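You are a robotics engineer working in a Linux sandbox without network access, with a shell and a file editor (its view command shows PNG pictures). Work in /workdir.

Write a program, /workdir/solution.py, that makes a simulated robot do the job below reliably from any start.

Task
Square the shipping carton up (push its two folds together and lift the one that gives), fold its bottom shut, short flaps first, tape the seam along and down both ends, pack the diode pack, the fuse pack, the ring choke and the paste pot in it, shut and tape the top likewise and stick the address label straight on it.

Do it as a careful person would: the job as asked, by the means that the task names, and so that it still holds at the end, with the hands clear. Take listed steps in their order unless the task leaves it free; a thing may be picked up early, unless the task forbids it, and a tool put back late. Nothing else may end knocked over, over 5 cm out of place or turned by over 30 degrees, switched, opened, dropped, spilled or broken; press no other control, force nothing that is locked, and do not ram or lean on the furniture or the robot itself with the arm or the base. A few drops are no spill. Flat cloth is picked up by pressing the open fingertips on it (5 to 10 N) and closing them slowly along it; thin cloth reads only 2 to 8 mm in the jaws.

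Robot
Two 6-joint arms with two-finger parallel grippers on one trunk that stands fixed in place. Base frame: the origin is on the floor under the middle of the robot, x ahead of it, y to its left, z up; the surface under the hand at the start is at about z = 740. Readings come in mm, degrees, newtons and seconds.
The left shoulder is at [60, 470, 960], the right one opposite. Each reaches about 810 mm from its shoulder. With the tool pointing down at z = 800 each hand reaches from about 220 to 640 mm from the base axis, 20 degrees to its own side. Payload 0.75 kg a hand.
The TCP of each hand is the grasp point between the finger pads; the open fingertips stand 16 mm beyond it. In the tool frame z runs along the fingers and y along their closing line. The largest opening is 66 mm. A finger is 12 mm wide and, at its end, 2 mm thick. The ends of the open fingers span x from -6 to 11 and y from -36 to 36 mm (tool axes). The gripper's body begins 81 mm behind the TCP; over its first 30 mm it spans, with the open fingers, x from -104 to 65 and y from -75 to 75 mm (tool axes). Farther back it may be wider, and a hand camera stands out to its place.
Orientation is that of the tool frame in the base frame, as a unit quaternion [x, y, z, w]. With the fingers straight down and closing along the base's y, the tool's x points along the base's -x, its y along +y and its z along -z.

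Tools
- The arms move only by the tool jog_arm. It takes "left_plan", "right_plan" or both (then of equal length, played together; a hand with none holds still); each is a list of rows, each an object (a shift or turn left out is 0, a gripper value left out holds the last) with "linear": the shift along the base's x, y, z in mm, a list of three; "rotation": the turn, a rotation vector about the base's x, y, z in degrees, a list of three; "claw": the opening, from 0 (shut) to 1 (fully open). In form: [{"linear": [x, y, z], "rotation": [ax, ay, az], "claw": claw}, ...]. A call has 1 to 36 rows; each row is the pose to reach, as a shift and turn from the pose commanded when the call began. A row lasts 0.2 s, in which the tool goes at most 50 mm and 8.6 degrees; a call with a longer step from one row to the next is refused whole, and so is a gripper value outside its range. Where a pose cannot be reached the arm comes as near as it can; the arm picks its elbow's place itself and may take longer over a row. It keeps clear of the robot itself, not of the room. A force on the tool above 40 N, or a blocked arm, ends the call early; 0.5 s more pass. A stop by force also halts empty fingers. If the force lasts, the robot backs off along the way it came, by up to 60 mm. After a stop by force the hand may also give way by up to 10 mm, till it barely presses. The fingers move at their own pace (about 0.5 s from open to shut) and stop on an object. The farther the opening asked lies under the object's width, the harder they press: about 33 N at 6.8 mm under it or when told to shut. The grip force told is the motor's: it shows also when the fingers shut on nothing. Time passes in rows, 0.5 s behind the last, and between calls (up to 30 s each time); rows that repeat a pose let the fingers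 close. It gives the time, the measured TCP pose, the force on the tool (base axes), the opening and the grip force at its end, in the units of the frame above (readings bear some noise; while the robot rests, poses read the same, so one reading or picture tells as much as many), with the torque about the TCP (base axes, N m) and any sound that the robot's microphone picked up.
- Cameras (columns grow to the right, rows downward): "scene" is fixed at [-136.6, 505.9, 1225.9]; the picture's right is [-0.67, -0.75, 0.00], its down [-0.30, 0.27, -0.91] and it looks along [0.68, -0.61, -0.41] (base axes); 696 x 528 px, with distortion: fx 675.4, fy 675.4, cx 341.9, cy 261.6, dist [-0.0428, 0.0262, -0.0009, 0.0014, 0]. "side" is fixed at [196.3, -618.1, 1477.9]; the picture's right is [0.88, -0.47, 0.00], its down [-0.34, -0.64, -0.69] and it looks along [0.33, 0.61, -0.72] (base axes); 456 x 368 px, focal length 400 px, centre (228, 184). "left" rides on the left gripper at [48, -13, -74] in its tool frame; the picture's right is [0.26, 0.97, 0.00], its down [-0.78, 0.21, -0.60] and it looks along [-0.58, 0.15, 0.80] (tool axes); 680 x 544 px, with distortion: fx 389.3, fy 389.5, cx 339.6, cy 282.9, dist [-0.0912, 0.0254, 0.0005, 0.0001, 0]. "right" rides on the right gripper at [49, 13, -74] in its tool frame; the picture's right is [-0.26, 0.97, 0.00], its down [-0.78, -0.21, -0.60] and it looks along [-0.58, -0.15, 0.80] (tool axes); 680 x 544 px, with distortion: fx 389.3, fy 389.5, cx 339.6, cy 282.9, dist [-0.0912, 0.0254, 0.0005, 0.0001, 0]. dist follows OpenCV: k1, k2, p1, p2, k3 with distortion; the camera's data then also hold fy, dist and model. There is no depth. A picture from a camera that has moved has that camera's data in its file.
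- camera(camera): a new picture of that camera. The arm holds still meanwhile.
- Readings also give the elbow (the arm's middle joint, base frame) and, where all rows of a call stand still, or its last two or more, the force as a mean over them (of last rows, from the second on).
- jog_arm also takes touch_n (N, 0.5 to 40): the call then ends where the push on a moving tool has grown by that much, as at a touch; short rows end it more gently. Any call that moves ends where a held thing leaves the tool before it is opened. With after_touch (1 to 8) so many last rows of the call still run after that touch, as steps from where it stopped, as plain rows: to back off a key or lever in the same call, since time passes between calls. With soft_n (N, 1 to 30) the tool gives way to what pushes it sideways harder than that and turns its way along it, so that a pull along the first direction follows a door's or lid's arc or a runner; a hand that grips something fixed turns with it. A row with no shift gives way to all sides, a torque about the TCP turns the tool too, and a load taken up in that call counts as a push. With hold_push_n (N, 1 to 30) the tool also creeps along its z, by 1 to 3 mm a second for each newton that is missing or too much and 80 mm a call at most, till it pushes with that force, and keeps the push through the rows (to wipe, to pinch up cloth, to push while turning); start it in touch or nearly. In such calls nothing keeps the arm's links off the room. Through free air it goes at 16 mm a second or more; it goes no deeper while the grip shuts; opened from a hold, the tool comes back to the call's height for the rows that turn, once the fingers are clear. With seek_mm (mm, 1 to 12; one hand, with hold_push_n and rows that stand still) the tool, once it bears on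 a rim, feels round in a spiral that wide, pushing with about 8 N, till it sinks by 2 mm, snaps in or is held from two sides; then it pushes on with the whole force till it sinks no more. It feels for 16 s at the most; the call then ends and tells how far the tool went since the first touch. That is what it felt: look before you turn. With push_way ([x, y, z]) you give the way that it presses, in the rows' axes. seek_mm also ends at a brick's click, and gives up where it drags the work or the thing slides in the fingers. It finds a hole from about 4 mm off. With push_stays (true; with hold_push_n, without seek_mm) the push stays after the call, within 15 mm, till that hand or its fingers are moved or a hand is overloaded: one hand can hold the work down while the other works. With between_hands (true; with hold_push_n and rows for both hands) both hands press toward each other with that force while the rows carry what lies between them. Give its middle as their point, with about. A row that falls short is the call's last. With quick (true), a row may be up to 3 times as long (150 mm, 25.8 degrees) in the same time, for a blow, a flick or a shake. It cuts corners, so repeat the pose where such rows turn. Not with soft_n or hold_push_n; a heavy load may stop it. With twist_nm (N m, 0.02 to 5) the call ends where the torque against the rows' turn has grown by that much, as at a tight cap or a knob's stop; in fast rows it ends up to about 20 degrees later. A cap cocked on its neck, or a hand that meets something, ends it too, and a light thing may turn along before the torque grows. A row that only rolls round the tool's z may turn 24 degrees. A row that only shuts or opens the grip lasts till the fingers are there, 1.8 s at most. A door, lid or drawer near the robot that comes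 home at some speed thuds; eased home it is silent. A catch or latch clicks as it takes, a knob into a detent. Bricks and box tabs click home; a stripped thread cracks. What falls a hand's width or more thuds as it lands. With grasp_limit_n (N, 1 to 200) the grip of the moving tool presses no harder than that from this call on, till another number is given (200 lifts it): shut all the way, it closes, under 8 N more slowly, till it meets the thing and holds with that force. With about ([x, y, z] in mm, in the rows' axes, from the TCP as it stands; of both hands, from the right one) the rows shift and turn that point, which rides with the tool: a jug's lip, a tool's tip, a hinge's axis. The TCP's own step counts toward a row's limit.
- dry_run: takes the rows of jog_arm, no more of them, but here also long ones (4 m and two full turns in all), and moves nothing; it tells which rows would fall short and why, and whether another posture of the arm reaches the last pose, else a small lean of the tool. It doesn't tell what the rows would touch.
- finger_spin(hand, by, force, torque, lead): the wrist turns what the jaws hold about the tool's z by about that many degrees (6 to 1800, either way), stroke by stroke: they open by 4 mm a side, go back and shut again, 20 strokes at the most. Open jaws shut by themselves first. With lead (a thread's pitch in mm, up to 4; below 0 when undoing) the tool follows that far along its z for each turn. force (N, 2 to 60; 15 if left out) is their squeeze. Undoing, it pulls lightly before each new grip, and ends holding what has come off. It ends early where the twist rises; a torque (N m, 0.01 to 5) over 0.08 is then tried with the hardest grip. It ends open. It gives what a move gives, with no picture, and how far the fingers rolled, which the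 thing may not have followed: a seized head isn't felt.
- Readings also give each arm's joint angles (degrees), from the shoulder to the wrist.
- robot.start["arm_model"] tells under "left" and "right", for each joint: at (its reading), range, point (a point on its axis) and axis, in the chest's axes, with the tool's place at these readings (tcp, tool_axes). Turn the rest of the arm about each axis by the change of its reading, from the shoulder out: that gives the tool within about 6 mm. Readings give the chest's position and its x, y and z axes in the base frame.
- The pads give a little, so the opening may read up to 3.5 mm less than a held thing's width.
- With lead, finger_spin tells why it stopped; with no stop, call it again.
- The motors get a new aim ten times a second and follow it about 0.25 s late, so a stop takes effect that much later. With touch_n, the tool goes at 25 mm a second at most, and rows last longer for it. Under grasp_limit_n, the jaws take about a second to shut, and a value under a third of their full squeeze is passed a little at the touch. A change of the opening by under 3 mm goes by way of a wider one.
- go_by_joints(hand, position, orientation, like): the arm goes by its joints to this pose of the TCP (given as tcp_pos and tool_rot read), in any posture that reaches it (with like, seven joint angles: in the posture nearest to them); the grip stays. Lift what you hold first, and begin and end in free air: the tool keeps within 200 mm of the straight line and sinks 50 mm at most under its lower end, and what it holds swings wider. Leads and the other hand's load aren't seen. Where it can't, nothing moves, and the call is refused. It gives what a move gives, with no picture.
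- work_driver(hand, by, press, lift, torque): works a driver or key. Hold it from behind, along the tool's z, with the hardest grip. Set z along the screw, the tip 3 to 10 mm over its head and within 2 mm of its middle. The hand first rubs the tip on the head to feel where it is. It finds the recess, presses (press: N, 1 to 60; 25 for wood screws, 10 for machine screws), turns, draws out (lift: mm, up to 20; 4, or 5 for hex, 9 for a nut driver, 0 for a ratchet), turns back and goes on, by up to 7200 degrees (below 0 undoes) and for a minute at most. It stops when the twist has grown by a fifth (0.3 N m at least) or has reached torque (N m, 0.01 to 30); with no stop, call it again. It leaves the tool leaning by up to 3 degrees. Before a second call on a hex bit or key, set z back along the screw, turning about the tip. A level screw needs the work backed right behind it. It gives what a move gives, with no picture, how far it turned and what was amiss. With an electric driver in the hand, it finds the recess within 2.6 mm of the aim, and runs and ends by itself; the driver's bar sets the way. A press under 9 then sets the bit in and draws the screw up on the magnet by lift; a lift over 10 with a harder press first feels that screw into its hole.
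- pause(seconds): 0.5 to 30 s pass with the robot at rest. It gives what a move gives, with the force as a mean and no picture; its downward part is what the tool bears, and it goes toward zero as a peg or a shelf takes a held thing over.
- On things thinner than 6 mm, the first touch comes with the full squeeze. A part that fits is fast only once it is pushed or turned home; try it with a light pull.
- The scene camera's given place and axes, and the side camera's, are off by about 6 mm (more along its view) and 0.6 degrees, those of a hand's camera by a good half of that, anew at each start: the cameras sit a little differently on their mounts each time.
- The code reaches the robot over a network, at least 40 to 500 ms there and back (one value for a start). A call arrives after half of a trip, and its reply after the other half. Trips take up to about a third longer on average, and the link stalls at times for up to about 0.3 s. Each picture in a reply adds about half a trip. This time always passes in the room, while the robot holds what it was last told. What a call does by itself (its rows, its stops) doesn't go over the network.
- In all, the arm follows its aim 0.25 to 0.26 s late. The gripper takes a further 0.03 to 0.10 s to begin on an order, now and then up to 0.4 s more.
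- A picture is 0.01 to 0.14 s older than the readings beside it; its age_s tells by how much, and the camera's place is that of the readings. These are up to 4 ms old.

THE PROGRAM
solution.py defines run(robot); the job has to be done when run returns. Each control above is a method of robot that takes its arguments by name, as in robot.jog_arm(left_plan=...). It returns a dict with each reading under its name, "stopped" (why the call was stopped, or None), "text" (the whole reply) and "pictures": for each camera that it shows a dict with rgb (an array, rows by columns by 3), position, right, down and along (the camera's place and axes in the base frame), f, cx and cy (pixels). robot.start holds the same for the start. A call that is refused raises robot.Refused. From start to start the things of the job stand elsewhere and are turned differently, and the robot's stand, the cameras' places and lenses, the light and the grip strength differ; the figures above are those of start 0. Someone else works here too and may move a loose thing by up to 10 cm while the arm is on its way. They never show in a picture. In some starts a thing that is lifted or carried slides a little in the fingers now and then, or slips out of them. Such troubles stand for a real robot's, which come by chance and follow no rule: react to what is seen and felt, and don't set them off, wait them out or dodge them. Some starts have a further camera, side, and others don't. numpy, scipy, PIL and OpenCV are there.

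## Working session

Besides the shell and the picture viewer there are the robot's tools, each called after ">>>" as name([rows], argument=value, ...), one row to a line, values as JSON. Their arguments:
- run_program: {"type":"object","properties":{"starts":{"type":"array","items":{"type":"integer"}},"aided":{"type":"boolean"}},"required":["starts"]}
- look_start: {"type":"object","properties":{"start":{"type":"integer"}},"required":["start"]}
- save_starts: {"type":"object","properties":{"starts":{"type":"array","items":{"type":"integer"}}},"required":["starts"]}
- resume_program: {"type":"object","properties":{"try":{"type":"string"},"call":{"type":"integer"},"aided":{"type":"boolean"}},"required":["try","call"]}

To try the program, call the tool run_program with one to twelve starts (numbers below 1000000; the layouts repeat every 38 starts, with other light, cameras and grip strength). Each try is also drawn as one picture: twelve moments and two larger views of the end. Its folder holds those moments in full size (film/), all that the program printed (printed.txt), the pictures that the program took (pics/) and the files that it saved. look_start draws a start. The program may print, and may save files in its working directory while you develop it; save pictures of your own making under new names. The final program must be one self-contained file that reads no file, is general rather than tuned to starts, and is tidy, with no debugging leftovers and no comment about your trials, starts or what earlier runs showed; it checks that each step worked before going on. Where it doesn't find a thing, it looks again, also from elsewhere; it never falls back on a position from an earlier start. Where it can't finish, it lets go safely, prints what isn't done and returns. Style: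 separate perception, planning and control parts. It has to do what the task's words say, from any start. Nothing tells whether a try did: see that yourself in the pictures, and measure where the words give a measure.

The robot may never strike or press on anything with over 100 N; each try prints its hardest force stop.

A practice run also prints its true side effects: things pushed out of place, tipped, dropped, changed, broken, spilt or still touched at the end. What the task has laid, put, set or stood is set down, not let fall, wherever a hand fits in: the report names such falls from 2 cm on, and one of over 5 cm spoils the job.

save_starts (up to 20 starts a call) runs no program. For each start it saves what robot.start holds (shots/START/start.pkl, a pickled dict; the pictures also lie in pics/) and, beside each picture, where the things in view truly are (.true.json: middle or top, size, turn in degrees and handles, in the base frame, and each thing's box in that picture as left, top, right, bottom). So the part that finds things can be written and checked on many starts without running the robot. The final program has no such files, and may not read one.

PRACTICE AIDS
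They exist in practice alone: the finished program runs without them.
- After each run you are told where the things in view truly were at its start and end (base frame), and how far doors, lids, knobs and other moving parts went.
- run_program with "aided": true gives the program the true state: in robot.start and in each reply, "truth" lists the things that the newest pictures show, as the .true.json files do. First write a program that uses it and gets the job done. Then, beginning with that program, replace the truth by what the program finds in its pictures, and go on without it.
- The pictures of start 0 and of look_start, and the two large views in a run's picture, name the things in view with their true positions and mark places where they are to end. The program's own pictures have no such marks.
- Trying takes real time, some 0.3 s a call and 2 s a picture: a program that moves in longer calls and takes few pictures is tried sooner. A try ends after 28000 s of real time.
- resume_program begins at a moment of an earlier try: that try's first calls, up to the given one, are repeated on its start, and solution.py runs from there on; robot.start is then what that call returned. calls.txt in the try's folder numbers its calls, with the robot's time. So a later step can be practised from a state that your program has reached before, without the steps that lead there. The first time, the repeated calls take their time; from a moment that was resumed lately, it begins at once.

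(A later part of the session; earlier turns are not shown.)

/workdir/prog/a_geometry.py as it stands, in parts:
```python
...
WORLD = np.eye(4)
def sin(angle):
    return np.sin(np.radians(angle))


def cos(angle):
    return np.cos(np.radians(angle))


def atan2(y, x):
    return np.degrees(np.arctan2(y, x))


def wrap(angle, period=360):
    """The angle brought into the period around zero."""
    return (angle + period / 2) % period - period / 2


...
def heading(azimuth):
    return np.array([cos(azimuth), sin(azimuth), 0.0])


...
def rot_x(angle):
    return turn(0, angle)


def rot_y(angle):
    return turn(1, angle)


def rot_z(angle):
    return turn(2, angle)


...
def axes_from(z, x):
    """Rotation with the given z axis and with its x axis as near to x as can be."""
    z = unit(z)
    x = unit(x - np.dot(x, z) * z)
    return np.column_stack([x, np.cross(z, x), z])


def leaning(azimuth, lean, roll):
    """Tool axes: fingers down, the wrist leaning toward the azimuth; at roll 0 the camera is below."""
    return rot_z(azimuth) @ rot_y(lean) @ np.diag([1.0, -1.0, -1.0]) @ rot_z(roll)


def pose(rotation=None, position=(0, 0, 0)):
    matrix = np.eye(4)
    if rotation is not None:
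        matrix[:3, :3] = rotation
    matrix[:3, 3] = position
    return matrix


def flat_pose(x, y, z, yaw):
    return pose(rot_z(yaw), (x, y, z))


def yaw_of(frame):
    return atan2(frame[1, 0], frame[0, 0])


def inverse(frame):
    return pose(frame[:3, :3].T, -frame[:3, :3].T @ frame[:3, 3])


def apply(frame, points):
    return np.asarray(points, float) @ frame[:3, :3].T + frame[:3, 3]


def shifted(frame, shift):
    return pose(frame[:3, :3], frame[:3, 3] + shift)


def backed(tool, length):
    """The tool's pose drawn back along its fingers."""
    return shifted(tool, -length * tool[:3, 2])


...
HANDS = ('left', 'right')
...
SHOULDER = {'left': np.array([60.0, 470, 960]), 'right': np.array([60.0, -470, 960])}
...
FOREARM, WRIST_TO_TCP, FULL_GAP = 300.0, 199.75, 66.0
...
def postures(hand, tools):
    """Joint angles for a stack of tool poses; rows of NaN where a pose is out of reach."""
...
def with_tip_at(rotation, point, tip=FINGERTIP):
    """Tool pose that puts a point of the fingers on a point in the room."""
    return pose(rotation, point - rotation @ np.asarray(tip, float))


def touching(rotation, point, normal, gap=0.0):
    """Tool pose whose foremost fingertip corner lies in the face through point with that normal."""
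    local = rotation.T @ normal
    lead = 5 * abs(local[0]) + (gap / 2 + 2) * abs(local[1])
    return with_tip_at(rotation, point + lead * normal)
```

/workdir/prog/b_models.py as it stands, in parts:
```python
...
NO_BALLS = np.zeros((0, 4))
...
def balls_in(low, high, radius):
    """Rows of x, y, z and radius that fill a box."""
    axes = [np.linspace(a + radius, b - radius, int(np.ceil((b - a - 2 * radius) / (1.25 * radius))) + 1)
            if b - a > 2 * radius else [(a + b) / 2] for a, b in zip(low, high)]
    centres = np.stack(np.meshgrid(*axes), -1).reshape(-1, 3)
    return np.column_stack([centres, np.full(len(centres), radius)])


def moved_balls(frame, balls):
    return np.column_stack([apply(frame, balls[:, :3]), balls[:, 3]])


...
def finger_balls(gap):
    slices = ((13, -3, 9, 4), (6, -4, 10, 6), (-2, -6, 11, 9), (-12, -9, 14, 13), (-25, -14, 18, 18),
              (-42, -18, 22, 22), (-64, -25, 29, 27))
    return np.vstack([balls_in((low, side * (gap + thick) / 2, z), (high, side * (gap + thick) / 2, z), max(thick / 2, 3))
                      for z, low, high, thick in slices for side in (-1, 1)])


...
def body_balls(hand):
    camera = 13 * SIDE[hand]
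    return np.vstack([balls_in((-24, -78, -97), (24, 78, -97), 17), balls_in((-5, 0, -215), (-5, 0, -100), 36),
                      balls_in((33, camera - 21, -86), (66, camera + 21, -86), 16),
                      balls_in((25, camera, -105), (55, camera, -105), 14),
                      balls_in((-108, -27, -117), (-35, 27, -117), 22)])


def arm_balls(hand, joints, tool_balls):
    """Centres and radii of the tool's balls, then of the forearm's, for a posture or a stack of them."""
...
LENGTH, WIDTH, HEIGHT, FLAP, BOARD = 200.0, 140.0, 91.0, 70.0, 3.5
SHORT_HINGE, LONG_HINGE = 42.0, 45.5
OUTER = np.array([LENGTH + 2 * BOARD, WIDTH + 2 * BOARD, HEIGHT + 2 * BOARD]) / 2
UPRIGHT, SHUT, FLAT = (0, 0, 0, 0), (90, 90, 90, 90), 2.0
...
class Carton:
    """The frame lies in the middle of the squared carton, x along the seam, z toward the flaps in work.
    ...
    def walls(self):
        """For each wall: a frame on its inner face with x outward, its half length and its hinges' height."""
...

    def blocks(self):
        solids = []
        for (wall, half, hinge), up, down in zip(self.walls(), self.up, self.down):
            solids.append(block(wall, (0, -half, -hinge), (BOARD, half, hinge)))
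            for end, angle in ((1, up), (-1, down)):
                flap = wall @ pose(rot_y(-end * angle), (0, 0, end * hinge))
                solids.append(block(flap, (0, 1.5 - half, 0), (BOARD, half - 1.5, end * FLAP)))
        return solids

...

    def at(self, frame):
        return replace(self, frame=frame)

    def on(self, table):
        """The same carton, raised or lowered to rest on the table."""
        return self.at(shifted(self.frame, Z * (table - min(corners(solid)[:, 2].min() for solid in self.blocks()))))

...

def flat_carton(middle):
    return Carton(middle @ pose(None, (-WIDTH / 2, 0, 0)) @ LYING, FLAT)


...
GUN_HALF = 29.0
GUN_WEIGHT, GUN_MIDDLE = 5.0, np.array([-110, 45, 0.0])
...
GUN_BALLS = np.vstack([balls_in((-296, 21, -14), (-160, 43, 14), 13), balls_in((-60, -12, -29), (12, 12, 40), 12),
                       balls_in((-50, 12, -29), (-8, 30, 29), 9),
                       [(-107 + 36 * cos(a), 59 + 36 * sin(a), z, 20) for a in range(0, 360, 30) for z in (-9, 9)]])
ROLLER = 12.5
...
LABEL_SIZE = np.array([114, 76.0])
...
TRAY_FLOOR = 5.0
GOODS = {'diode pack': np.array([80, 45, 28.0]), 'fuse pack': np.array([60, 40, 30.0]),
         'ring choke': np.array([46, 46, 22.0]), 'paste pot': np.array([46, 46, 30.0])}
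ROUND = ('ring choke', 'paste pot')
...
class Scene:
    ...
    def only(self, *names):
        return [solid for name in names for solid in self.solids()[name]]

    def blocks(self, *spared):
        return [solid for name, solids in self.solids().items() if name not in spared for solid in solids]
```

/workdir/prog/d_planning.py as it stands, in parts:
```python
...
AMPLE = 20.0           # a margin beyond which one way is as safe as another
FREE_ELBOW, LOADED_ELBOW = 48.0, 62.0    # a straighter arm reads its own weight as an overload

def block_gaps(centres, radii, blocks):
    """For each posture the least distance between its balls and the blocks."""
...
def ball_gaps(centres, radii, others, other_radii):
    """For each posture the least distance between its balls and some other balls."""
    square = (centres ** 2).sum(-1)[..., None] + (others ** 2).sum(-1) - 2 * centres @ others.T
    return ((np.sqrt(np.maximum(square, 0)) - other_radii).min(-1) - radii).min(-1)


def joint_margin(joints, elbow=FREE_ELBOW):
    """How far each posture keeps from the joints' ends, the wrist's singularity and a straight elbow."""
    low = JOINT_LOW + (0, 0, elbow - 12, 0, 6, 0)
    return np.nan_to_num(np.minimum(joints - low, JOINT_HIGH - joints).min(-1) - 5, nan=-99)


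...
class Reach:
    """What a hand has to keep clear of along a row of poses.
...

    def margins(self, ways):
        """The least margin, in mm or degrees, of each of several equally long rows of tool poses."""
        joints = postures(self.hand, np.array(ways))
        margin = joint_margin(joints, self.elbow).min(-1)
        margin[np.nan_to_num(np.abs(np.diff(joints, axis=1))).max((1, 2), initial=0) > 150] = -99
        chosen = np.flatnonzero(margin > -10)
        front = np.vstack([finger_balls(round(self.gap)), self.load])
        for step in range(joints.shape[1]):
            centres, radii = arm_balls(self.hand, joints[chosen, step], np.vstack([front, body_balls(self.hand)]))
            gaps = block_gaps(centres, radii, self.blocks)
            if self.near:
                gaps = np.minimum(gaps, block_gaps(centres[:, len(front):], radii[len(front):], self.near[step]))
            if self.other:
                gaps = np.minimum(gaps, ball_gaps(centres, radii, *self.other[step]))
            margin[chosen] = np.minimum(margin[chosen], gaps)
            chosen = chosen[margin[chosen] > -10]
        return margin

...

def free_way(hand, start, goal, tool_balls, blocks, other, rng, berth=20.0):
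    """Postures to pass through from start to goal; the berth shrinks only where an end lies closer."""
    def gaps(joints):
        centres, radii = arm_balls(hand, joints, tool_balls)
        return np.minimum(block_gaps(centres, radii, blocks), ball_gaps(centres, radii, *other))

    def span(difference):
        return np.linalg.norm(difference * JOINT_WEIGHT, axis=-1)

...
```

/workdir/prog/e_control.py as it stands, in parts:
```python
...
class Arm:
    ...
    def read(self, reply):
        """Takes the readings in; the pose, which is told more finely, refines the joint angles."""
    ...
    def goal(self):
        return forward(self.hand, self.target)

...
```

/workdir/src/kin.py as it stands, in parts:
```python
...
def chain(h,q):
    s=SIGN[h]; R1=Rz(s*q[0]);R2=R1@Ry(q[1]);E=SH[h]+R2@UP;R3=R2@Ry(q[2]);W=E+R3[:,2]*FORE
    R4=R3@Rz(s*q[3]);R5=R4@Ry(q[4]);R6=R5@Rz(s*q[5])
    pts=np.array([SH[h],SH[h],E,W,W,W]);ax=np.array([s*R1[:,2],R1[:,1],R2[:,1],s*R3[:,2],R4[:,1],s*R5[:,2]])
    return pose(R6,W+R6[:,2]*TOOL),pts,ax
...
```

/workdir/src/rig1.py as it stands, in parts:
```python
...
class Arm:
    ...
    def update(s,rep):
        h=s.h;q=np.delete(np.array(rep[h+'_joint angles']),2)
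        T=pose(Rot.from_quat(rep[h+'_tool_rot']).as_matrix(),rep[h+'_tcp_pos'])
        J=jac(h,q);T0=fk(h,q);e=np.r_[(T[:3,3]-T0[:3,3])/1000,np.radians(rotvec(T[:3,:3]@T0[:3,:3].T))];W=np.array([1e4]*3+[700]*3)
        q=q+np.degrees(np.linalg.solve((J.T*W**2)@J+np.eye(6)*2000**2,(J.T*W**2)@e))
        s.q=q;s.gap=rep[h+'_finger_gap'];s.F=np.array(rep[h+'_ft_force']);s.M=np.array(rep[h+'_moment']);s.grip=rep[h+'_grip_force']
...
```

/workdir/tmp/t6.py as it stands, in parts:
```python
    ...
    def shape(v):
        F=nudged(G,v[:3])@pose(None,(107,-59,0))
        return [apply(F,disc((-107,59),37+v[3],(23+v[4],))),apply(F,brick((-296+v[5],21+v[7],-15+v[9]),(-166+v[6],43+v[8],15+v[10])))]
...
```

```bash
cd /workdir; cat > prog/d_stages.py <<'E'
from d_planning import *


# ======================================================================================
# Planning of the steps: where the carton is to stand, and how each hand meets it
# ======================================================================================

ENOUGH = 12.0
ROLLS = tuple(range(-180, 180, 30))
TIP = np.array([(x, y, 16.0) for x in (-2, 8) for y in (-2, 2)])
SHANK = np.array([(x, y, 0.0) for x in (-6, 11) for y in (-8, 8)])


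@dataclass
class Plan:
    """For each hand a function that gives its pose, and how safe the whole is; below 0 it is not."""
    score: float
    tools: dict

    def poses(self, *sample):
        return {hand: tool(*sample) for hand, tool in self.tools.items()}

    def ways(self, samples):
        return {hand: [tool(*sample) for sample in samples] for hand, tool in self.tools.items()}


@dataclass
class Wish:
    """One hand's part in a step: its pose as tool(value, *sample), and the values to choose from."""
    hand: str
    tool: object
    options: list
    gap: float = 0
    elbow: float = FREE_ELBOW
    load: np.ndarray = field(default_factory=lambda: NO_BALLS)
    standoff: float = STANDOFF


def plan_hands(scene, samples, cartons, *wishes, touched=('carton', 'table')):
    """Chooses for one hand after the other. cartons holds the carton's state at each sample, or is None."""
    fixed = scene.only(*(name for name in touched if name != 'carton' and name not in scene.goods))
    near = [fixed + (carton.blocks() if carton else []) for carton in cartons or [None] * len(samples)]
    plan, other = Plan(AMPLE, {}), None
    for wish in wishes:
        reach = Reach(wish.hand, scene.blocks(*touched), near, wish.gap, wish.load, wish.elbow, other)
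        score, plan.tools[wish.hand] = reach.best(wish.tool, samples, wish.options, wish.standoff)
        plan.score = min(plan.score, score)
        if score < -20:
            break
        balls = np.vstack([finger_balls(round(wish.gap)), wish.load, body_balls(wish.hand)])
        other = [arm_balls(wish.hand, joints, balls) for joints in postures(wish.hand, plan.ways(samples)[wish.hand])]
    return plan


@functools.cache
def stances(azimuths, leans, rolls=ROLLS):
    """Tool axes to choose from, each with a cost; the first azimuth and the first lean cost nothing."""
    return [(abs(azimuth - azimuths[0]) / 20 + abs(lean - leans[0]) / 6, leaning(azimuth, lean, roll))
            for azimuth in azimuths for lean in leans for roll in rolls]


def toward_shoulder(hand, point):
    return atan2(*(SHOULDER[hand] - point)[1::-1])


def clearance(scene, cartons):
    """The least distance between the carton, in any of these states, and the other things or the bench's edge."""
    points = np.array([carton.points() for carton in cartons])
    gaps = block_gaps(points, 0, scene.blocks('carton', 'table', 'stand'))
    inward = (points - scene.edge[:3, 3]) @ scene.edge[:3, 0]
    return np.minimum(gaps, np.where(points[..., 2] < scene.table + 5, inward + 15, np.inf).min(1))


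def passage(scene, way):
    """The clearance along a way; as much as is lacking at its start is forgiven until it has left there."""
    gaps = clearance(scene, way)
    return (gaps + max(ENOUGH - gaps[0], 0) * np.linspace(1.5, 0, len(way)).clip(0, 1)).min()


def slides(start, goal):
    """Ways over the bench: shifting and turning at once, shifting first, or turning first."""
    swing, shift = wrap(yaw_of(goal.frame) - yaw_of(start.frame)), goal.middle - start.middle
    even = np.linspace(0, 1, 7)
    early, late = (2 * even).clip(0, 1), (2 * even - 1).clip(0, 1)
    return [[start.moved(along * shift, around * swing) for along, around in zip(*shares)]
            for shares in ((even, even), (early, late), (late, early))]


def best_slide(scene, start, goal):
    best = (-np.inf, None)
    for way in slides(start, goal):
        if best[0] < ENOUGH:
            best = max(best, (passage(scene, way), way), key=lambda pair: pair[0])
    return best


def best_place(carton, seeds, scores, moving=4.0):
    """Where the least of scores(carton there) is highest; any move from the present place has a cost.

    seeds are rows of x, y and yaw for the carton's middle. Returns that score and the carton there.
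    """
    here = np.append(carton.middle[:2], yaw_of(carton.frame))
    best = {'value': -np.inf}

    def consider(place):
        change = place - here
        there = carton.moved(np.append(change[:2], 0), change[2]) if change.any() else carton
        cost = moving * change.any() + np.hypot(*change[:2]) / 150 + abs(change[2]) / 60
        score = ENOUGH
        for part in itertools.chain([ENOUGH], scores(there)):
            score = min(score, part)
            if score - cost <= best['value']:
                return False
        best.update(value=score - cost, score=score, carton=there, place=place)
        return True

    for place in [here] + [np.array(seed, float) for seed in seeds]:
        consider(place)
    for size in (1, 0.5):
        steps = size * np.vstack([np.diag((24, 24, 10)), np.diag((-24, -24, -10))])
        for _ in range(6):
            if not any(consider(best['place'] + step) for step in steps):
                break
    return best['score'], best['carton']


def grid(xs, ys, yaws):
    return list(itertools.product(xs, ys, yaws))


def plan_look(scene, hand, mount, other, point, azimuth, elevation, distance):
    """A pose from which the hand's camera sees the point, from about that side, above its fingers."""
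    def tool(value):
        swing, rise, far, roll = value
        ray = -(heading(azimuth + swing) * cos(elevation + rise) + Z * sin(elevation + rise))
        camera = axes_from(ray, np.cross(ray, heading(azimuth + swing) - Z)) @ rot_z(roll) @ rot_x(-15)
        return pose(camera, point - ray * distance * far) @ inverse(mount)

    options = [(abs(swing) / 8 + abs(rise) / 4 + abs(far - 1) * 20 + abs(roll) / 40, (swing, rise, far, roll))
               for swing in (-50, -25, 0, 25, 50) for rise in (-24, -12, 0, 12) for far in (0.8, 1, 1.3, 1.7)
               for roll in (-90, -45, 0, 45, 90, 180)]
    score, tool = Reach(hand, scene.blocks(), gap=FULL_GAP, other=[other]).best(tool, [()], options)
    return Plan(score, {hand: tool})


# ---- Squaring up. In the carton's footing the left fold lies at x = -100 and the right one at +240.

def plan_drag(scene, way, hands):
    """Fingertips that press on the flat carton and take it along."""
    def wish(hand):
        along = 40 if len(hands) == 1 else {'left': -75, 'right': 150}[hand]
        azimuth = toward_shoulder(hand, apply(way[0].footing(), along * X))

        def tool(stance, carton):
            return touching(rot_z(azimuth) @ stance, apply(carton.footing(), (along, 0, 10)), Z)
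        return Wish(hand, tool, stances((0, -30, 30), (15, 30, 42, 52), (-180, -90, 0, 90)))
    return plan_hands(scene, [(carton,) for carton in way[::2]], None, *map(wish, hands))


def leading(stance):
    """The fingertip's corner that leads along -x, and its height above the lowest one."""
    corners_ = TIP @ stance.T
    index = np.argmin(corners_[:, 0] - 1e-3 * corners_[:, 2])
    return TIP[index], corners_[index, 2] - corners_[:, 2].min()


@functools.cache
def fold_stances(hand):
    """The folds lock unless a corner of the fingertip meets them at the height of the hinge."""
    leans, rises = {'left': ((24, 32, 40), (2.6, 4.8)), 'right': ((19, 25, 32), (0, 6))}[hand]
    return [(cost, stance) for cost, stance in stances((0, -20, 20, -40, 40), leans)
            if (SHANK @ stance.T)[:, 0].min() > (TIP @ stance.T)[:, 0].min() + 1 and rises[0] <= leading(stance)[1] <= rises[1]]


def plan_opening(scene, carton):
    """The left fingertip rests on the bench at its fold; the right one follows the fold that rises."""
    footing = carton.footing()

    def left(stance, skew, out):
        corner, rise = leading(stance)
        return footing @ with_tip_at(rot_z(180) @ stance, np.array([-LENGTH / 2 - out, 0, rise]), corner)

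    def right(stance, skew, out):
        fold = np.array([LENGTH / 2 + WIDTH * cos(skew) + out, 0, BOARD + 0.8 + WIDTH * sin(skew)])
        return footing @ with_tip_at(stance, fold, leading(stance)[0])

    samples = [(FLAT, 12), (FLAT, -5), (30, -5), (60, -5), (20, 20)]
    return plan_hands(scene, samples, [replace(carton, skew=skew) for skew, _ in samples],
                      Wish('left', left, fold_stances('left'), elbow=LOADED_ELBOW, standoff=30),
                      Wish('right', right, fold_stances('right'), standoff=30))


def plan_overbend(scene, carton):
    """The left fingertip pins a flap of the lowest wall; the right one leads the right wall past the square."""
    footing = carton.footing()

    def left(value, angle, radius, off):
        stance, along = value
        return footing @ touching(stance, np.array([along, -106, BOARD]), Z)

    def right(stance, angle, radius, off):
        outward, normal = np.array([cos(angle), 0, sin(angle)]), np.array([sin(angle), 0, -cos(angle)])
        point = np.array([LENGTH / 2, -15, BOARD]) + radius * outward + off * normal
        return footing @ with_tip_at(stance, point, leading(stance)[0])

    pins = [(cost + (40 - along) / 15, (stance, along)) for along in (40, 5, -30)
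            for cost, stance in stances((-115, -135), (52, 45, 58), (-90, -60, -30, 0, 30, 60, 90))]
    samples = [(10, 165, BOARD), (30, 133, 17), (60, 133, 7), (90, 133, BOARD), (135, 133, BOARD), (60, 150, 30)]
    return plan_hands(scene, samples, [replace(carton, skew=skew) for skew in (21, 35, 62, 90, 135, 90)],
                      Wish('left', left, pins), Wish('right', right, fold_stances('right'), standoff=30))


def squaring_scores(scene, carton):
    yield clearance(scene, [replace(carton, skew=skew) for skew in (FLAT, 90, 135)]).min()
    yield plan_opening(scene, carton).score
    yield plan_overbend(scene, carton).score
    yield plan_carry(scene, replace(carton, skew=90), stood_up(scene, carton)).score


# ---- Moving the squared carton

def stood_up(scene, carton):
    """The squared carton after a quarter turn that brings its near flaps up."""
    return Carton(flat_pose(*carton.frame[:3, 3], yaw_of(carton.frame))).on(scene.table)


def squeeze_frame(carton):
    """In the carton's frame: x toward the wall for the right hand and z up. Also half the width there."""
    rotation = carton.frame[:3, :3]
    axis = int(abs(rotation[1, 1]) > 0.6 * abs(rotation[1, 0]) and abs(rotation[2, 1]) < 0.5)
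    normal = -np.sign(rotation[1, axis]) * np.eye(3)[axis]
    balance = 15 * ((carton.up == UPRIGHT) - (carton.down == UPRIGHT))
    return pose(axes_from(rotation[2].round(), normal), balance * Z), OUTER[axis]


def carry_way(scene, start, goal):
    """The carton lifted, rolled about the line between the hands, and set down."""
    grip, _ = squeeze_frame(start)
    first, last = start.frame @ grip, goal.frame @ grip
    swing, roll = wrap(yaw_of(last) - yaw_of(first)), atan2(last[2, 1], last[2, 2])
    frames = [pose(rot_z(yaw_of(first) + share * swing) @ rot_x(share * roll), (1 - share) * first[:3, 3] + share * last[:3, 3])
              for share in np.linspace(0, 1, 13)]
    return [start] + [start.at(frame @ inverse(grip)).on(scene.table + 8 * (abs(roll) > 1) + 1) for frame in frames] + [goal]


def plan_carry(scene, start, goal):
    """The left fingertip is a pivot on one wall; the right hand, spread on the other, turns the carton."""
    grip, half = squeeze_frame(start)
    way = carry_way(scene, start, goal)
    roll = atan2(*(goal.frame @ grip)[2, 1:3])

    def left(value, carton, out):
        held = carton.frame @ grip
        follows, stance = value
        level = rot_z(yaw_of(held if follows else start.frame @ grip))
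        return touching(level @ stance, apply(held, -(half + out) * X), -held[:3, 0])

    def right(stance, carton, out):
        return carton.frame @ grip @ touching(stance, (half + out) * X, X, SPREAD)

    turning = abs(wrap(yaw_of(goal.frame @ grip) - yaw_of(start.frame @ grip))) > 15
    pivots = [(cost, (follows, stance)) for follows in ((1, 0) if turning else (1,))
              for cost, stance in stances((180, 160, 200, 140, 220), (45, 35, 55, 65), (-180, -120, -60, 0, 60, 120))]
    spreads = [(cost + abs(tilt) / 20, rot_x(tilt - roll / 2) @ stance) for tilt in (0, -15, 15, -30, 30)
               for cost, stance in stances((0,), (55, 45, 65, 35), (180, 0))]
    cartons = [way[k] for k in (0, 0, 4, 7, 10, -1, -1)]
    plan = plan_hands(scene, list(zip(cartons, (20, 0, 0, 0, 0, 0, 20))), cartons,
                      Wish('left', left, pivots, standoff=30), Wish('right', right, spreads, SPREAD, standoff=30))
    return Plan(min(plan.score, passage(scene, way[1::2])), plan.tools)


def plan_pinch(scene, way):
    """The right hand holds an upright long flap and draws the carton along the way."""
    def tool(value, carton):
        side, stance = value
        return carton.frame @ pose(stance, (0, side * (WIDTH + BOARD) / 2, LONG_HINGE + FLAP - 15))

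    options = [(cost, (side, stance)) for side in (-1, 1) for azimuth in (0, 180)
               for cost, stance in stances((azimuth,), (0, 20, 35), (0, 180))]
    return plan_hands(scene, [(carton,) for carton in way], way, Wish('right', tool, options, 30))


def reaching_scores(scene, start, goal):
    """How safely the carton gets from one place to another."""
    if goal is not start and start.up[2:] == UPRIGHT[2:] and start.skew > 45:
        score, way = best_slide(scene, start, goal)
        yield score
        yield plan_pinch(scene, way).score
    elif goal is not start and start.skew > 45:
        yield plan_carry(scene, start, goal).score
    elif goal is not start:
        yield best_slide(scene, start, goal)[0]


# ---- Folding. Flap 0 or 3 is the right hand's, flap 1 or 2 the left's.

SHORT_FLAP, LONG_FLAP = {'right': 0, 'left': 1}, {'right': 3, 'left': 2}


def on_flap(carton, index, radius=50):
    """The fingertip on the outside of a flap at any angle; the stance's azimuth counts from the wall's normal."""
    level = carton.walls()[index][0][:3, :3]
    hinged = functools.cache(functools.partial(carton.flap, index))

    def tool(stance, angle, out):
        flap = hinged(angle)
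        return touching(level @ stance, apply(flap, (BOARD + out, 0, radius)), flap[:3, 0])
    return tool


def plan_short_flaps(scene, carton):
    samples = [(0, 20), (0, 0), (45, 0), (90, 0), (130, 0), (60, 0)]
    cartons = [replace(carton, up=(angle, angle, 0, 0)) for angle, _ in samples]
    return plan_hands(scene, samples, cartons, *(Wish(hand, on_flap(carton, SHORT_FLAP[hand]),
                                                      stances((0, -30, 30), (25, 20, 32, 40))) for hand in HANDS))


def short_flap_scores(scene, carton):
    yield clearance(scene, [carton]).min()
    yield plan_short_flaps(scene, carton).score


def plan_first_long_flap(scene, carton):
    """The right fingers, spread, hold both short flaps down while the left hand folds its long flap."""
    fold = on_flap(carton, LONG_FLAP['left'])

    def spreader(stance, angle, out, height):
        return carton.frame @ with_tip_at(stance, np.array([0, -20 - sin(8) * max(height - 47, 0), height]))

    samples = [(0, 20, 130), (0, 0, 22), (45, 0, 22), (90, 0, 22), (90, 0, 130)]
    return plan_hands(scene, samples, None, Wish('right', spreader, stances((-90,), (8,), (180,)), 50, standoff=0),
                      Wish('left', lambda stance, angle, out, height: fold(stance, angle, out),
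                           stances((10, -10, 30, 50), (47, 54, 40), (180, 150, -150, 120, -120, 0))))


def plan_second_long_flap(scene, carton, left):
    """The right hand folds its long flap while the left, at the pose left, keeps the other one down."""
    samples = [(0, 20), (0, 0), (45, 0), (90, 0), (45, 0)]
    cartons = [replace(carton, up=(90, 90, 90, angle)) for angle, _ in samples]
    return plan_hands(scene, samples, cartons, Wish('left', lambda *_: left, [(0, None)], standoff=0),
                      Wish('right', on_flap(carton, LONG_FLAP['right'], 56), stances((0, -25, 25), (35, 28, 42))))


# ---- Taping. The roller runs toward the robot; a station is its place along the seam, its height
# above the top, and the gun's tilt toward the way it runs.

SHALLOW_GRIP = pose(axes_from(-Z, -X), (-190, 32, -8))
DEEP_GRIP = shifted(SHALLOW_GRIP, -22 * Z)
BALANCED = 22.0
NOSE = np.array([(ROLLER * cos(a), ROLLER * sin(a), -GUN_HALF) for a in range(0, 360, 10)])


def gun_on_nose(table, foot, yaw, pitch, tilt=0):
    """The gun with its handle raised by pitch and its roller on the bench."""
    rotation = rot_z(yaw) @ rot_y(pitch) @ rot_z(tilt)
    return pose(rotation, np.append((foot + GUN_HALF * rotation[:, 2])[:2], table - (NOSE @ rotation.T)[:, 2].min()))


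def plan_raising(scene, gun):
    """The gun is drawn up on its nose; the tool is told by the share of that way, the tilt and the grip."""
    def tool(value, share, tilt, grip):
        foot, yaw = value
        drawn = min(share / 0.75, 1)
        return gun_on_nose(scene.table, (1 - drawn) * gun[:3, 3] + drawn * foot,
                           yaw_of(gun) + drawn * (yaw - yaw_of(gun)), 90 * share, tilt) @ grip

    options = [(np.linalg.norm((x, y) - gun[:2, 3]) / 60 + abs(yaw + 90) / 15, (np.array([x, y, 0]), yaw))
               for x in (400, 450, 500) for y in (-380, -430, -480, -530) for yaw in (-90, -110, -70)]
    samples = [(share, 0, SHALLOW_GRIP) for share in (0, 0.25, 0.5, 0.75, 1)] + [(1, BALANCED, DEEP_GRIP)]
    load = moved_balls(inverse(SHALLOW_GRIP), GUN_BALLS[GUN_BALLS[:, 0] < -60])
    return plan_hands(replace(scene, gun=None), samples, None, Wish('right', tool, options, 30, 54, load, 0), touched=('table',))


def seam_frame(carton):
    return carton.frame @ flat_pose(0, 0, OUTER[2], 180)


def gun_at(carton, along, height, tilt):
    return seam_frame(carton) @ pose(rot_z(90) @ rot_y(90) @ rot_z(tilt), (along, 0, height))


def gun_wrench(carton, tilt, force):
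    """What the hand has to bear for the gun's weight and for a force at its roller."""
    gun = gun_at(carton, 0, 0, tilt)
    tcp, weight = (gun @ DEEP_GRIP)[:3, 3], GUN_WEIGHT * Z
    return np.append(force + 1.4 * weight, (np.cross(gun[:3, 3] - tcp, force) + np.cross(apply(gun, GUN_MIDDLE) - tcp, weight)) / 1000)


def plan_taping(scene, carton):
    """The right hand's tool takes a station and the share of the last tilt; the left one presses and braces."""
    def right(last_tilt, along, height, share, aside=0):
        return shifted(gun_at(carton, along, height, 5 + share * (last_tilt - 5)) @ DEEP_GRIP, -aside * carton.frame[:3, 1])

    stations = [(-140, -35, 0, 110), (-135, -35, 0), (-112, 24, 0), (-5, 13, 0), (50, 13, 0.5), (103, 13, 1),
                (128, 8, 1), (116, -44, 1), (150, -30, 0.3), (170, 60, 0.1)]
    gun = Wish('right', right, [(0, 64), (3, 58), (6, 52)], 22, LOADED_ELBOW, moved_balls(inverse(DEEP_GRIP), GUN_BALLS), 0)
    return plan_hands(replace(scene, gun=None), stations, None, gun, touched=('carton',))


def plan_pressing(scene, carton, taping, bracing):
    """The left hand straddles the seam until the tape holds, then braces the carton beside the seam."""
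    spot, gap = ((-10, 52), 0) if bracing else ((-52, 0), FULL_GAP)
    stations = [(-5, 13, 0), (50, 13, 0.5), (103, 13, 1), (116, -44, 1)] if bracing else [(-112, 24, 0), (-5, 13, 0)]

    def left(stance, *_):
        return carton.frame @ touching(stance, np.append(spot, OUTER[2]), Z)

    options = stances((90, 70, 110), (45, 38, 52), (180, 120, -120, 0)) if bracing else stances((140, 125, 160), (38, 30, 46), (180, 0))
    gun = Wish('right', lambda _, *station: taping.tools['right'](*station), [(0, None)], 22,
               load=moved_balls(inverse(DEEP_GRIP), GUN_BALLS), standoff=0)
    return plan_hands(replace(scene, gun=None), stations, [replace(carton, up=SHUT)] * len(stations), gun, Wish('left', left, options, gap))


def taping_scores(scene, carton):
    taping = plan_taping(scene, carton)
    yield taping.score
    for bracing in (False, True):
        yield plan_pressing(scene, carton, taping, bracing).score + 4


def long_flap_scores(scene, carton):
    yield clearance(scene, [carton]).min()
    yield from taping_scores(scene, carton)
    first = plan_first_long_flap(scene, carton)
    yield first.score
    yield plan_second_long_flap(scene, carton, first.tools['left'](90, 0, 0)).score


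# ---- Packing. The left hand brings each good from the tray to a spot on the bench; the right one,
# which can lean so as to pass between the flaps, puts it in. A good's frame has x along its length.

SLOTS = {'diode pack': (34, 25), 'ring choke': (34, -42), 'fuse pack': (-34, 35), 'paste pot': (-34, -41)}


def held_balls(name, grip):
    return moved_balls(inverse(grip), balls_in(GOODS[name] * (-0.5, -0.5, 0), GOODS[name] * (0.5, 0.5, 1), 10))


def grip_of(name, lean, roll, height, offset=0):
    """The tool in the good's frame: jaws level and across it, the wrist leaning toward +x, the tip at that height."""
    middle = (height + GOODS[name][2]) / 2
    return with_tip_at(leaning(0, lean, roll), np.array([offset - (middle - height) * sin(lean) / cos(lean), 0, height]))


def turned_goods(name, frame):
    """The frames that look alike to the hand."""
    return [frame @ flat_pose(0, 0, 0, yaw) for yaw in range(0, 360, 20 if name in ROUND else 180)]


def plan_taking(scene, hand, name, frame, grips):
    """The tool takes a height above the good. Jaws may come in askew, as the good turns into them."""
    def tool(value, height):
        return shifted(value[0], height * Z)

    askew = [(0, WORLD)] if name in ROUND else [(abs(yaw) / 4 + abs(tilt) / 3, pose(rot_z(yaw) @ rot_x(tilt)))
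                                                for yaw in (0, -12, 12) for tilt in (0, -12, 12, -22, 22)]
    centre = pose(None, GOODS[name][2] / 2 * Z)
    options = [(cost + extra, (turned @ centre @ twist @ inverse(centre) @ grip, grip)) for cost, grip in grips
               for turned in turned_goods(name, frame) for extra, twist in askew]
    others = replace(scene, goods={other: place for other, place in scene.goods.items() if other != name})
    touched = ('table',) + ('tray',) * (scene.tray is not None)
    plan = plan_hands(others, [(0,), (50,)], None, Wish(hand, tool, options, taking_gap(name)), touched=touched)
    return plan, plan.tools[hand].args[0][1]


def taking_gap(name):
    return min(GOODS[name][1] + 18, FULL_GAP)


def plan_handover(scene, name, grips):
    """Where the left hand sets a good down for the right one; the tool takes a height above that place."""
    def tool(value, height):
        return shifted(value[0] @ value[1], height * Z)

    edge = scene.edge[0, 3]
    options = [(cost + abs(y + 90) / 100, (flat_pose(x, y, scene.table, toward_shoulder('left', np.array([x, y, 0])) + swing), grip))
               for x in (edge + 65, 400, 460, 520) for y in (-20, -60, -100, -140, -180) for swing in (0, -25) for cost, grip in grips]
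    reachable = [option for option in options if taken_over(scene, name, option[1][0])]
    if not reachable:
        return Plan(-99, {})
    return plan_hands(scene, [(0,), (50,)], None, Wish('left', tool, reachable, taking_gap(name)), touched=('table',))


def taken_over(scene, name, frame):
    """Whether there is room for the good and for the right hand that takes it."""
    tools = [[turned @ grip_of(name, 20, 0, 8)] for turned in (frame, frame @ flat_pose(0, 0, 0, 180))]
    return (Reach('right', scene.blocks('table'), gap=FULL_GAP).margins(tools).max() > 8
            and block_gaps(frame[None, None, :3, 3], 0, scene.blocks('table'))[0] > 55)


def plan_placing(scene, carton, name, grip=None):
    """The tool takes a height above the good's slot. The hand leans toward the carton's middle."""
    along, across = SLOTS[name]

    def tool(value, height):
        grip, tilt, hover = value
        rotation = rot_y(-np.sign(along) * tilt) @ rot_z(-90 * np.sign(across))
        floor = -SHORT_HINGE + hover + GOODS[name][1] / 2 * sin(tilt)
        return carton.frame @ pose(rotation, (along, across, floor + height)) @ grip

    low = 4 if name == 'ring choke' else 12
    grips = [(0, grip)] if grip is not None else [(rise / 3 + abs(offset) / 6, grip_of(name, lean, 0, low + rise, offset))
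                                                  for lean in (14, 18, 22, 26) for rise in (0, 3) for offset in (0, -8)]
    options = [(cost + tilt / 8 + hover / 3, (grip, tilt, hover)) for cost, grip in grips for tilt in (0, 5, 10, 15) for hover in (1, 6, 11)]
    return plan_hands(replace(scene, goods={}), [(150,), (60,), (25,), (0,)], [carton] * 4,
                      Wish('right', tool, options, GOODS[name][1] + 8, standoff=0))


def packing_scores(scene, carton, names):
    yield clearance(scene, [carton]).min()
    for name in sorted(names, key=lambda name: SLOTS[name][1]):
        yield plan_placing(scene, carton, name).score + 6
    yield plan_handover(replace(scene, carton=carton), 'diode pack', [(0, grip_of('diode pack', 34, roll, 8)) for roll in (0, 180)]).score


# ---- Labelling. A label's frame has x from its free end toward its far end.

def label_grip(frame, along, height, tilt):
    return frame @ with_tip_at(axes_from((cos(tilt), 0, -sin(tilt)), Y), np.array([along, 0, height]))


def plan_peeling(scene):
    """The tool takes the length by which it stands back from the label's free end."""
    def tool(_, back):
        return backed(label_grip(scene.label, 15 - LABEL_SIZE[0] / 2, 3, 50), back)
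    return plan_hands(scene, [(0,)], None, Wish('left', tool, [(0, None)], 26), touched=('label', 'feeder'))


def label_place(carton):
    return carton.frame @ pose(None, (0, 20, OUTER[2]))


def plan_laying(scene, carton):
    """The left hand lays the label down as it hangs; the right one dabs it. Each takes its own spot."""
    place = label_place(carton)

    def right(stance, _, spot):
        return touching(stance, apply(place, spot), Z)

    samples = [((-20, 110, 40), (70, -70, 60)), ((-34, 35, 36), (70, -70, 60)), ((-42, 7, 35), (40, 0, 0)),
               ((-75, 14, 35), (40, 0, 0)), ((-110, 70, 35), (0, 0, 0))]
    return plan_hands(scene, samples, [carton] * 5, Wish('left', lambda _, station, spot: label_grip(place, *station), [(0, None)], 10, standoff=0),
                      Wish('right', right, stances((-130, -100, -70), (25, 15, 35))))


def labelling_scores(scene, carton):
    yield clearance(scene, [carton]).min()
    yield plan_laying(scene, carton).score
E
python - <<'E'
import re
def sub(p,a,b):
    s=open(p).read();assert a in s,a;open(p,'w').write(s.replace(a,b,1))
p='/workdir/prog/d_planning.py'
s=open(p).read()
i=s.index('    def margins(self');j=s.index('def free_way')
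s=s[:i]+'''    def margins(self, ways, steps=None):
        """The least margin, in mm or degrees, of each of several equally long rows of tool poses."""
        joints = postures(self.hand, np.array(ways))
        margin = joint_margin(joints, self.elbow).min(-1)
        margin[np.nan_to_num(np.abs(np.diff(joints, axis=1))).max((1, 2), initial=0) > 150] = -99
        chosen = np.flatnonzero(margin > -10)
        front = np.vstack([finger_balls(round(self.gap)), self.load])
        for column, step in enumerate(steps or range(joints.shape[1])):
            centres, radii = arm_balls(self.hand, joints[chosen, column], np.vstack([front, body_balls(self.hand)]))
            gaps = block_gaps(centres, radii, self.blocks)
            if self.near:
                gaps = np.minimum(gaps, block_gaps(centres[:, len(front):], radii[len(front):], self.near[step]))
            if self.other:
                gaps = np.minimum(gaps, ball_gaps(centres, radii, *self.other[step]))
            margin[chosen] = np.minimum(margin[chosen], gaps)
            chosen = chosen[margin[chosen] > -10]
        return margin

    def best(self, tool, samples, options, standoff=0):
        """Of the options, each a cost and a value, the one whose poses tool(value, *sample) leave most margin.

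        The hand comes in and leaves along its fingers by standoff. Returns the margin less the
        cost, and the function tool with that value filled in.
        """
        steps = [0, *range(len(samples)), len(samples) - 1]
        backs = np.zeros((len(steps), 1))
        backs[[0, -1]] = standoff
        kept = slice(None) if standoff else slice(1, -1)
        best, options = (-np.inf, -np.inf, None), sorted(options, key=lambda option: option[0])
        for first in range(0, len(options), 24):
            costs, values = zip(*options[first:first + 24])
            if AMPLE - costs[0] <= best[0]:
                break
            ways = np.array([[tool(value, *sample) for sample in samples] for value in values])[:, steps]
            ways[..., :3, 3] -= backs * ways[..., :3, 2]
            margins = self.margins(ways[:, kept], steps[kept])
            scores = np.where(margins < 0, margins - 10, np.maximum(np.minimum(margins, AMPLE) - costs, margins / 10))
            pick = int(np.argmax(scores + margins / 100))
            best = max(best, (scores[pick], margins[pick], values[pick]), key=lambda found: found[:2])
        return best[0], functools.partial(tool, best[2])


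'''+s[j:]
s=s.replace("FREE_ELBOW, LOADED","STANDOFF, SPREAD = 45.0, 52.0\nFREE_ELBOW, LOADED",1)
open(p,'w').write(s)
p='/workdir/prog/b_models.py'
sub(p,'''    def at(self, frame):
        return replace(self, frame=frame)
''','''    def points(self):
        """Points spread over the boards."""
        spread = np.array([(0, y, z) for y in np.linspace(-1, 1, 7) for z in (-1, -0.33, 0.33, 1)])
        return np.vstack([apply(frame, spread * half) for frame, half in self.blocks()])

    @property
    def middle(self):
        return apply(self.frame, WIDTH / 2 * (heading(self.skew) - Y))

    def at(self, frame):
        return replace(self, frame=frame)

    def moved(self, shift, swing):
        """The same carton, turned about the vertical through its middle and shifted."""
        return self.at(pose(rot_z(swing), self.middle + shift) @ shifted(self.frame, -self.middle))
''')
sub(p,'''    def blocks(self):
        solids = []''','''    def blocks(self):
        return [(self.frame @ frame, half) for frame, half in carton_blocks(self.skew, self.up, self.down)]

    def boards(self):
        solids = []''')
sub(p,'''def flat_carton(middle):''','''@functools.lru_cache(200)
def carton_blocks(skew, up, down):
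    return Carton(WORLD, skew, up, down).boards()


def flat_carton(middle):''')
E
```

```text
(no output)
```

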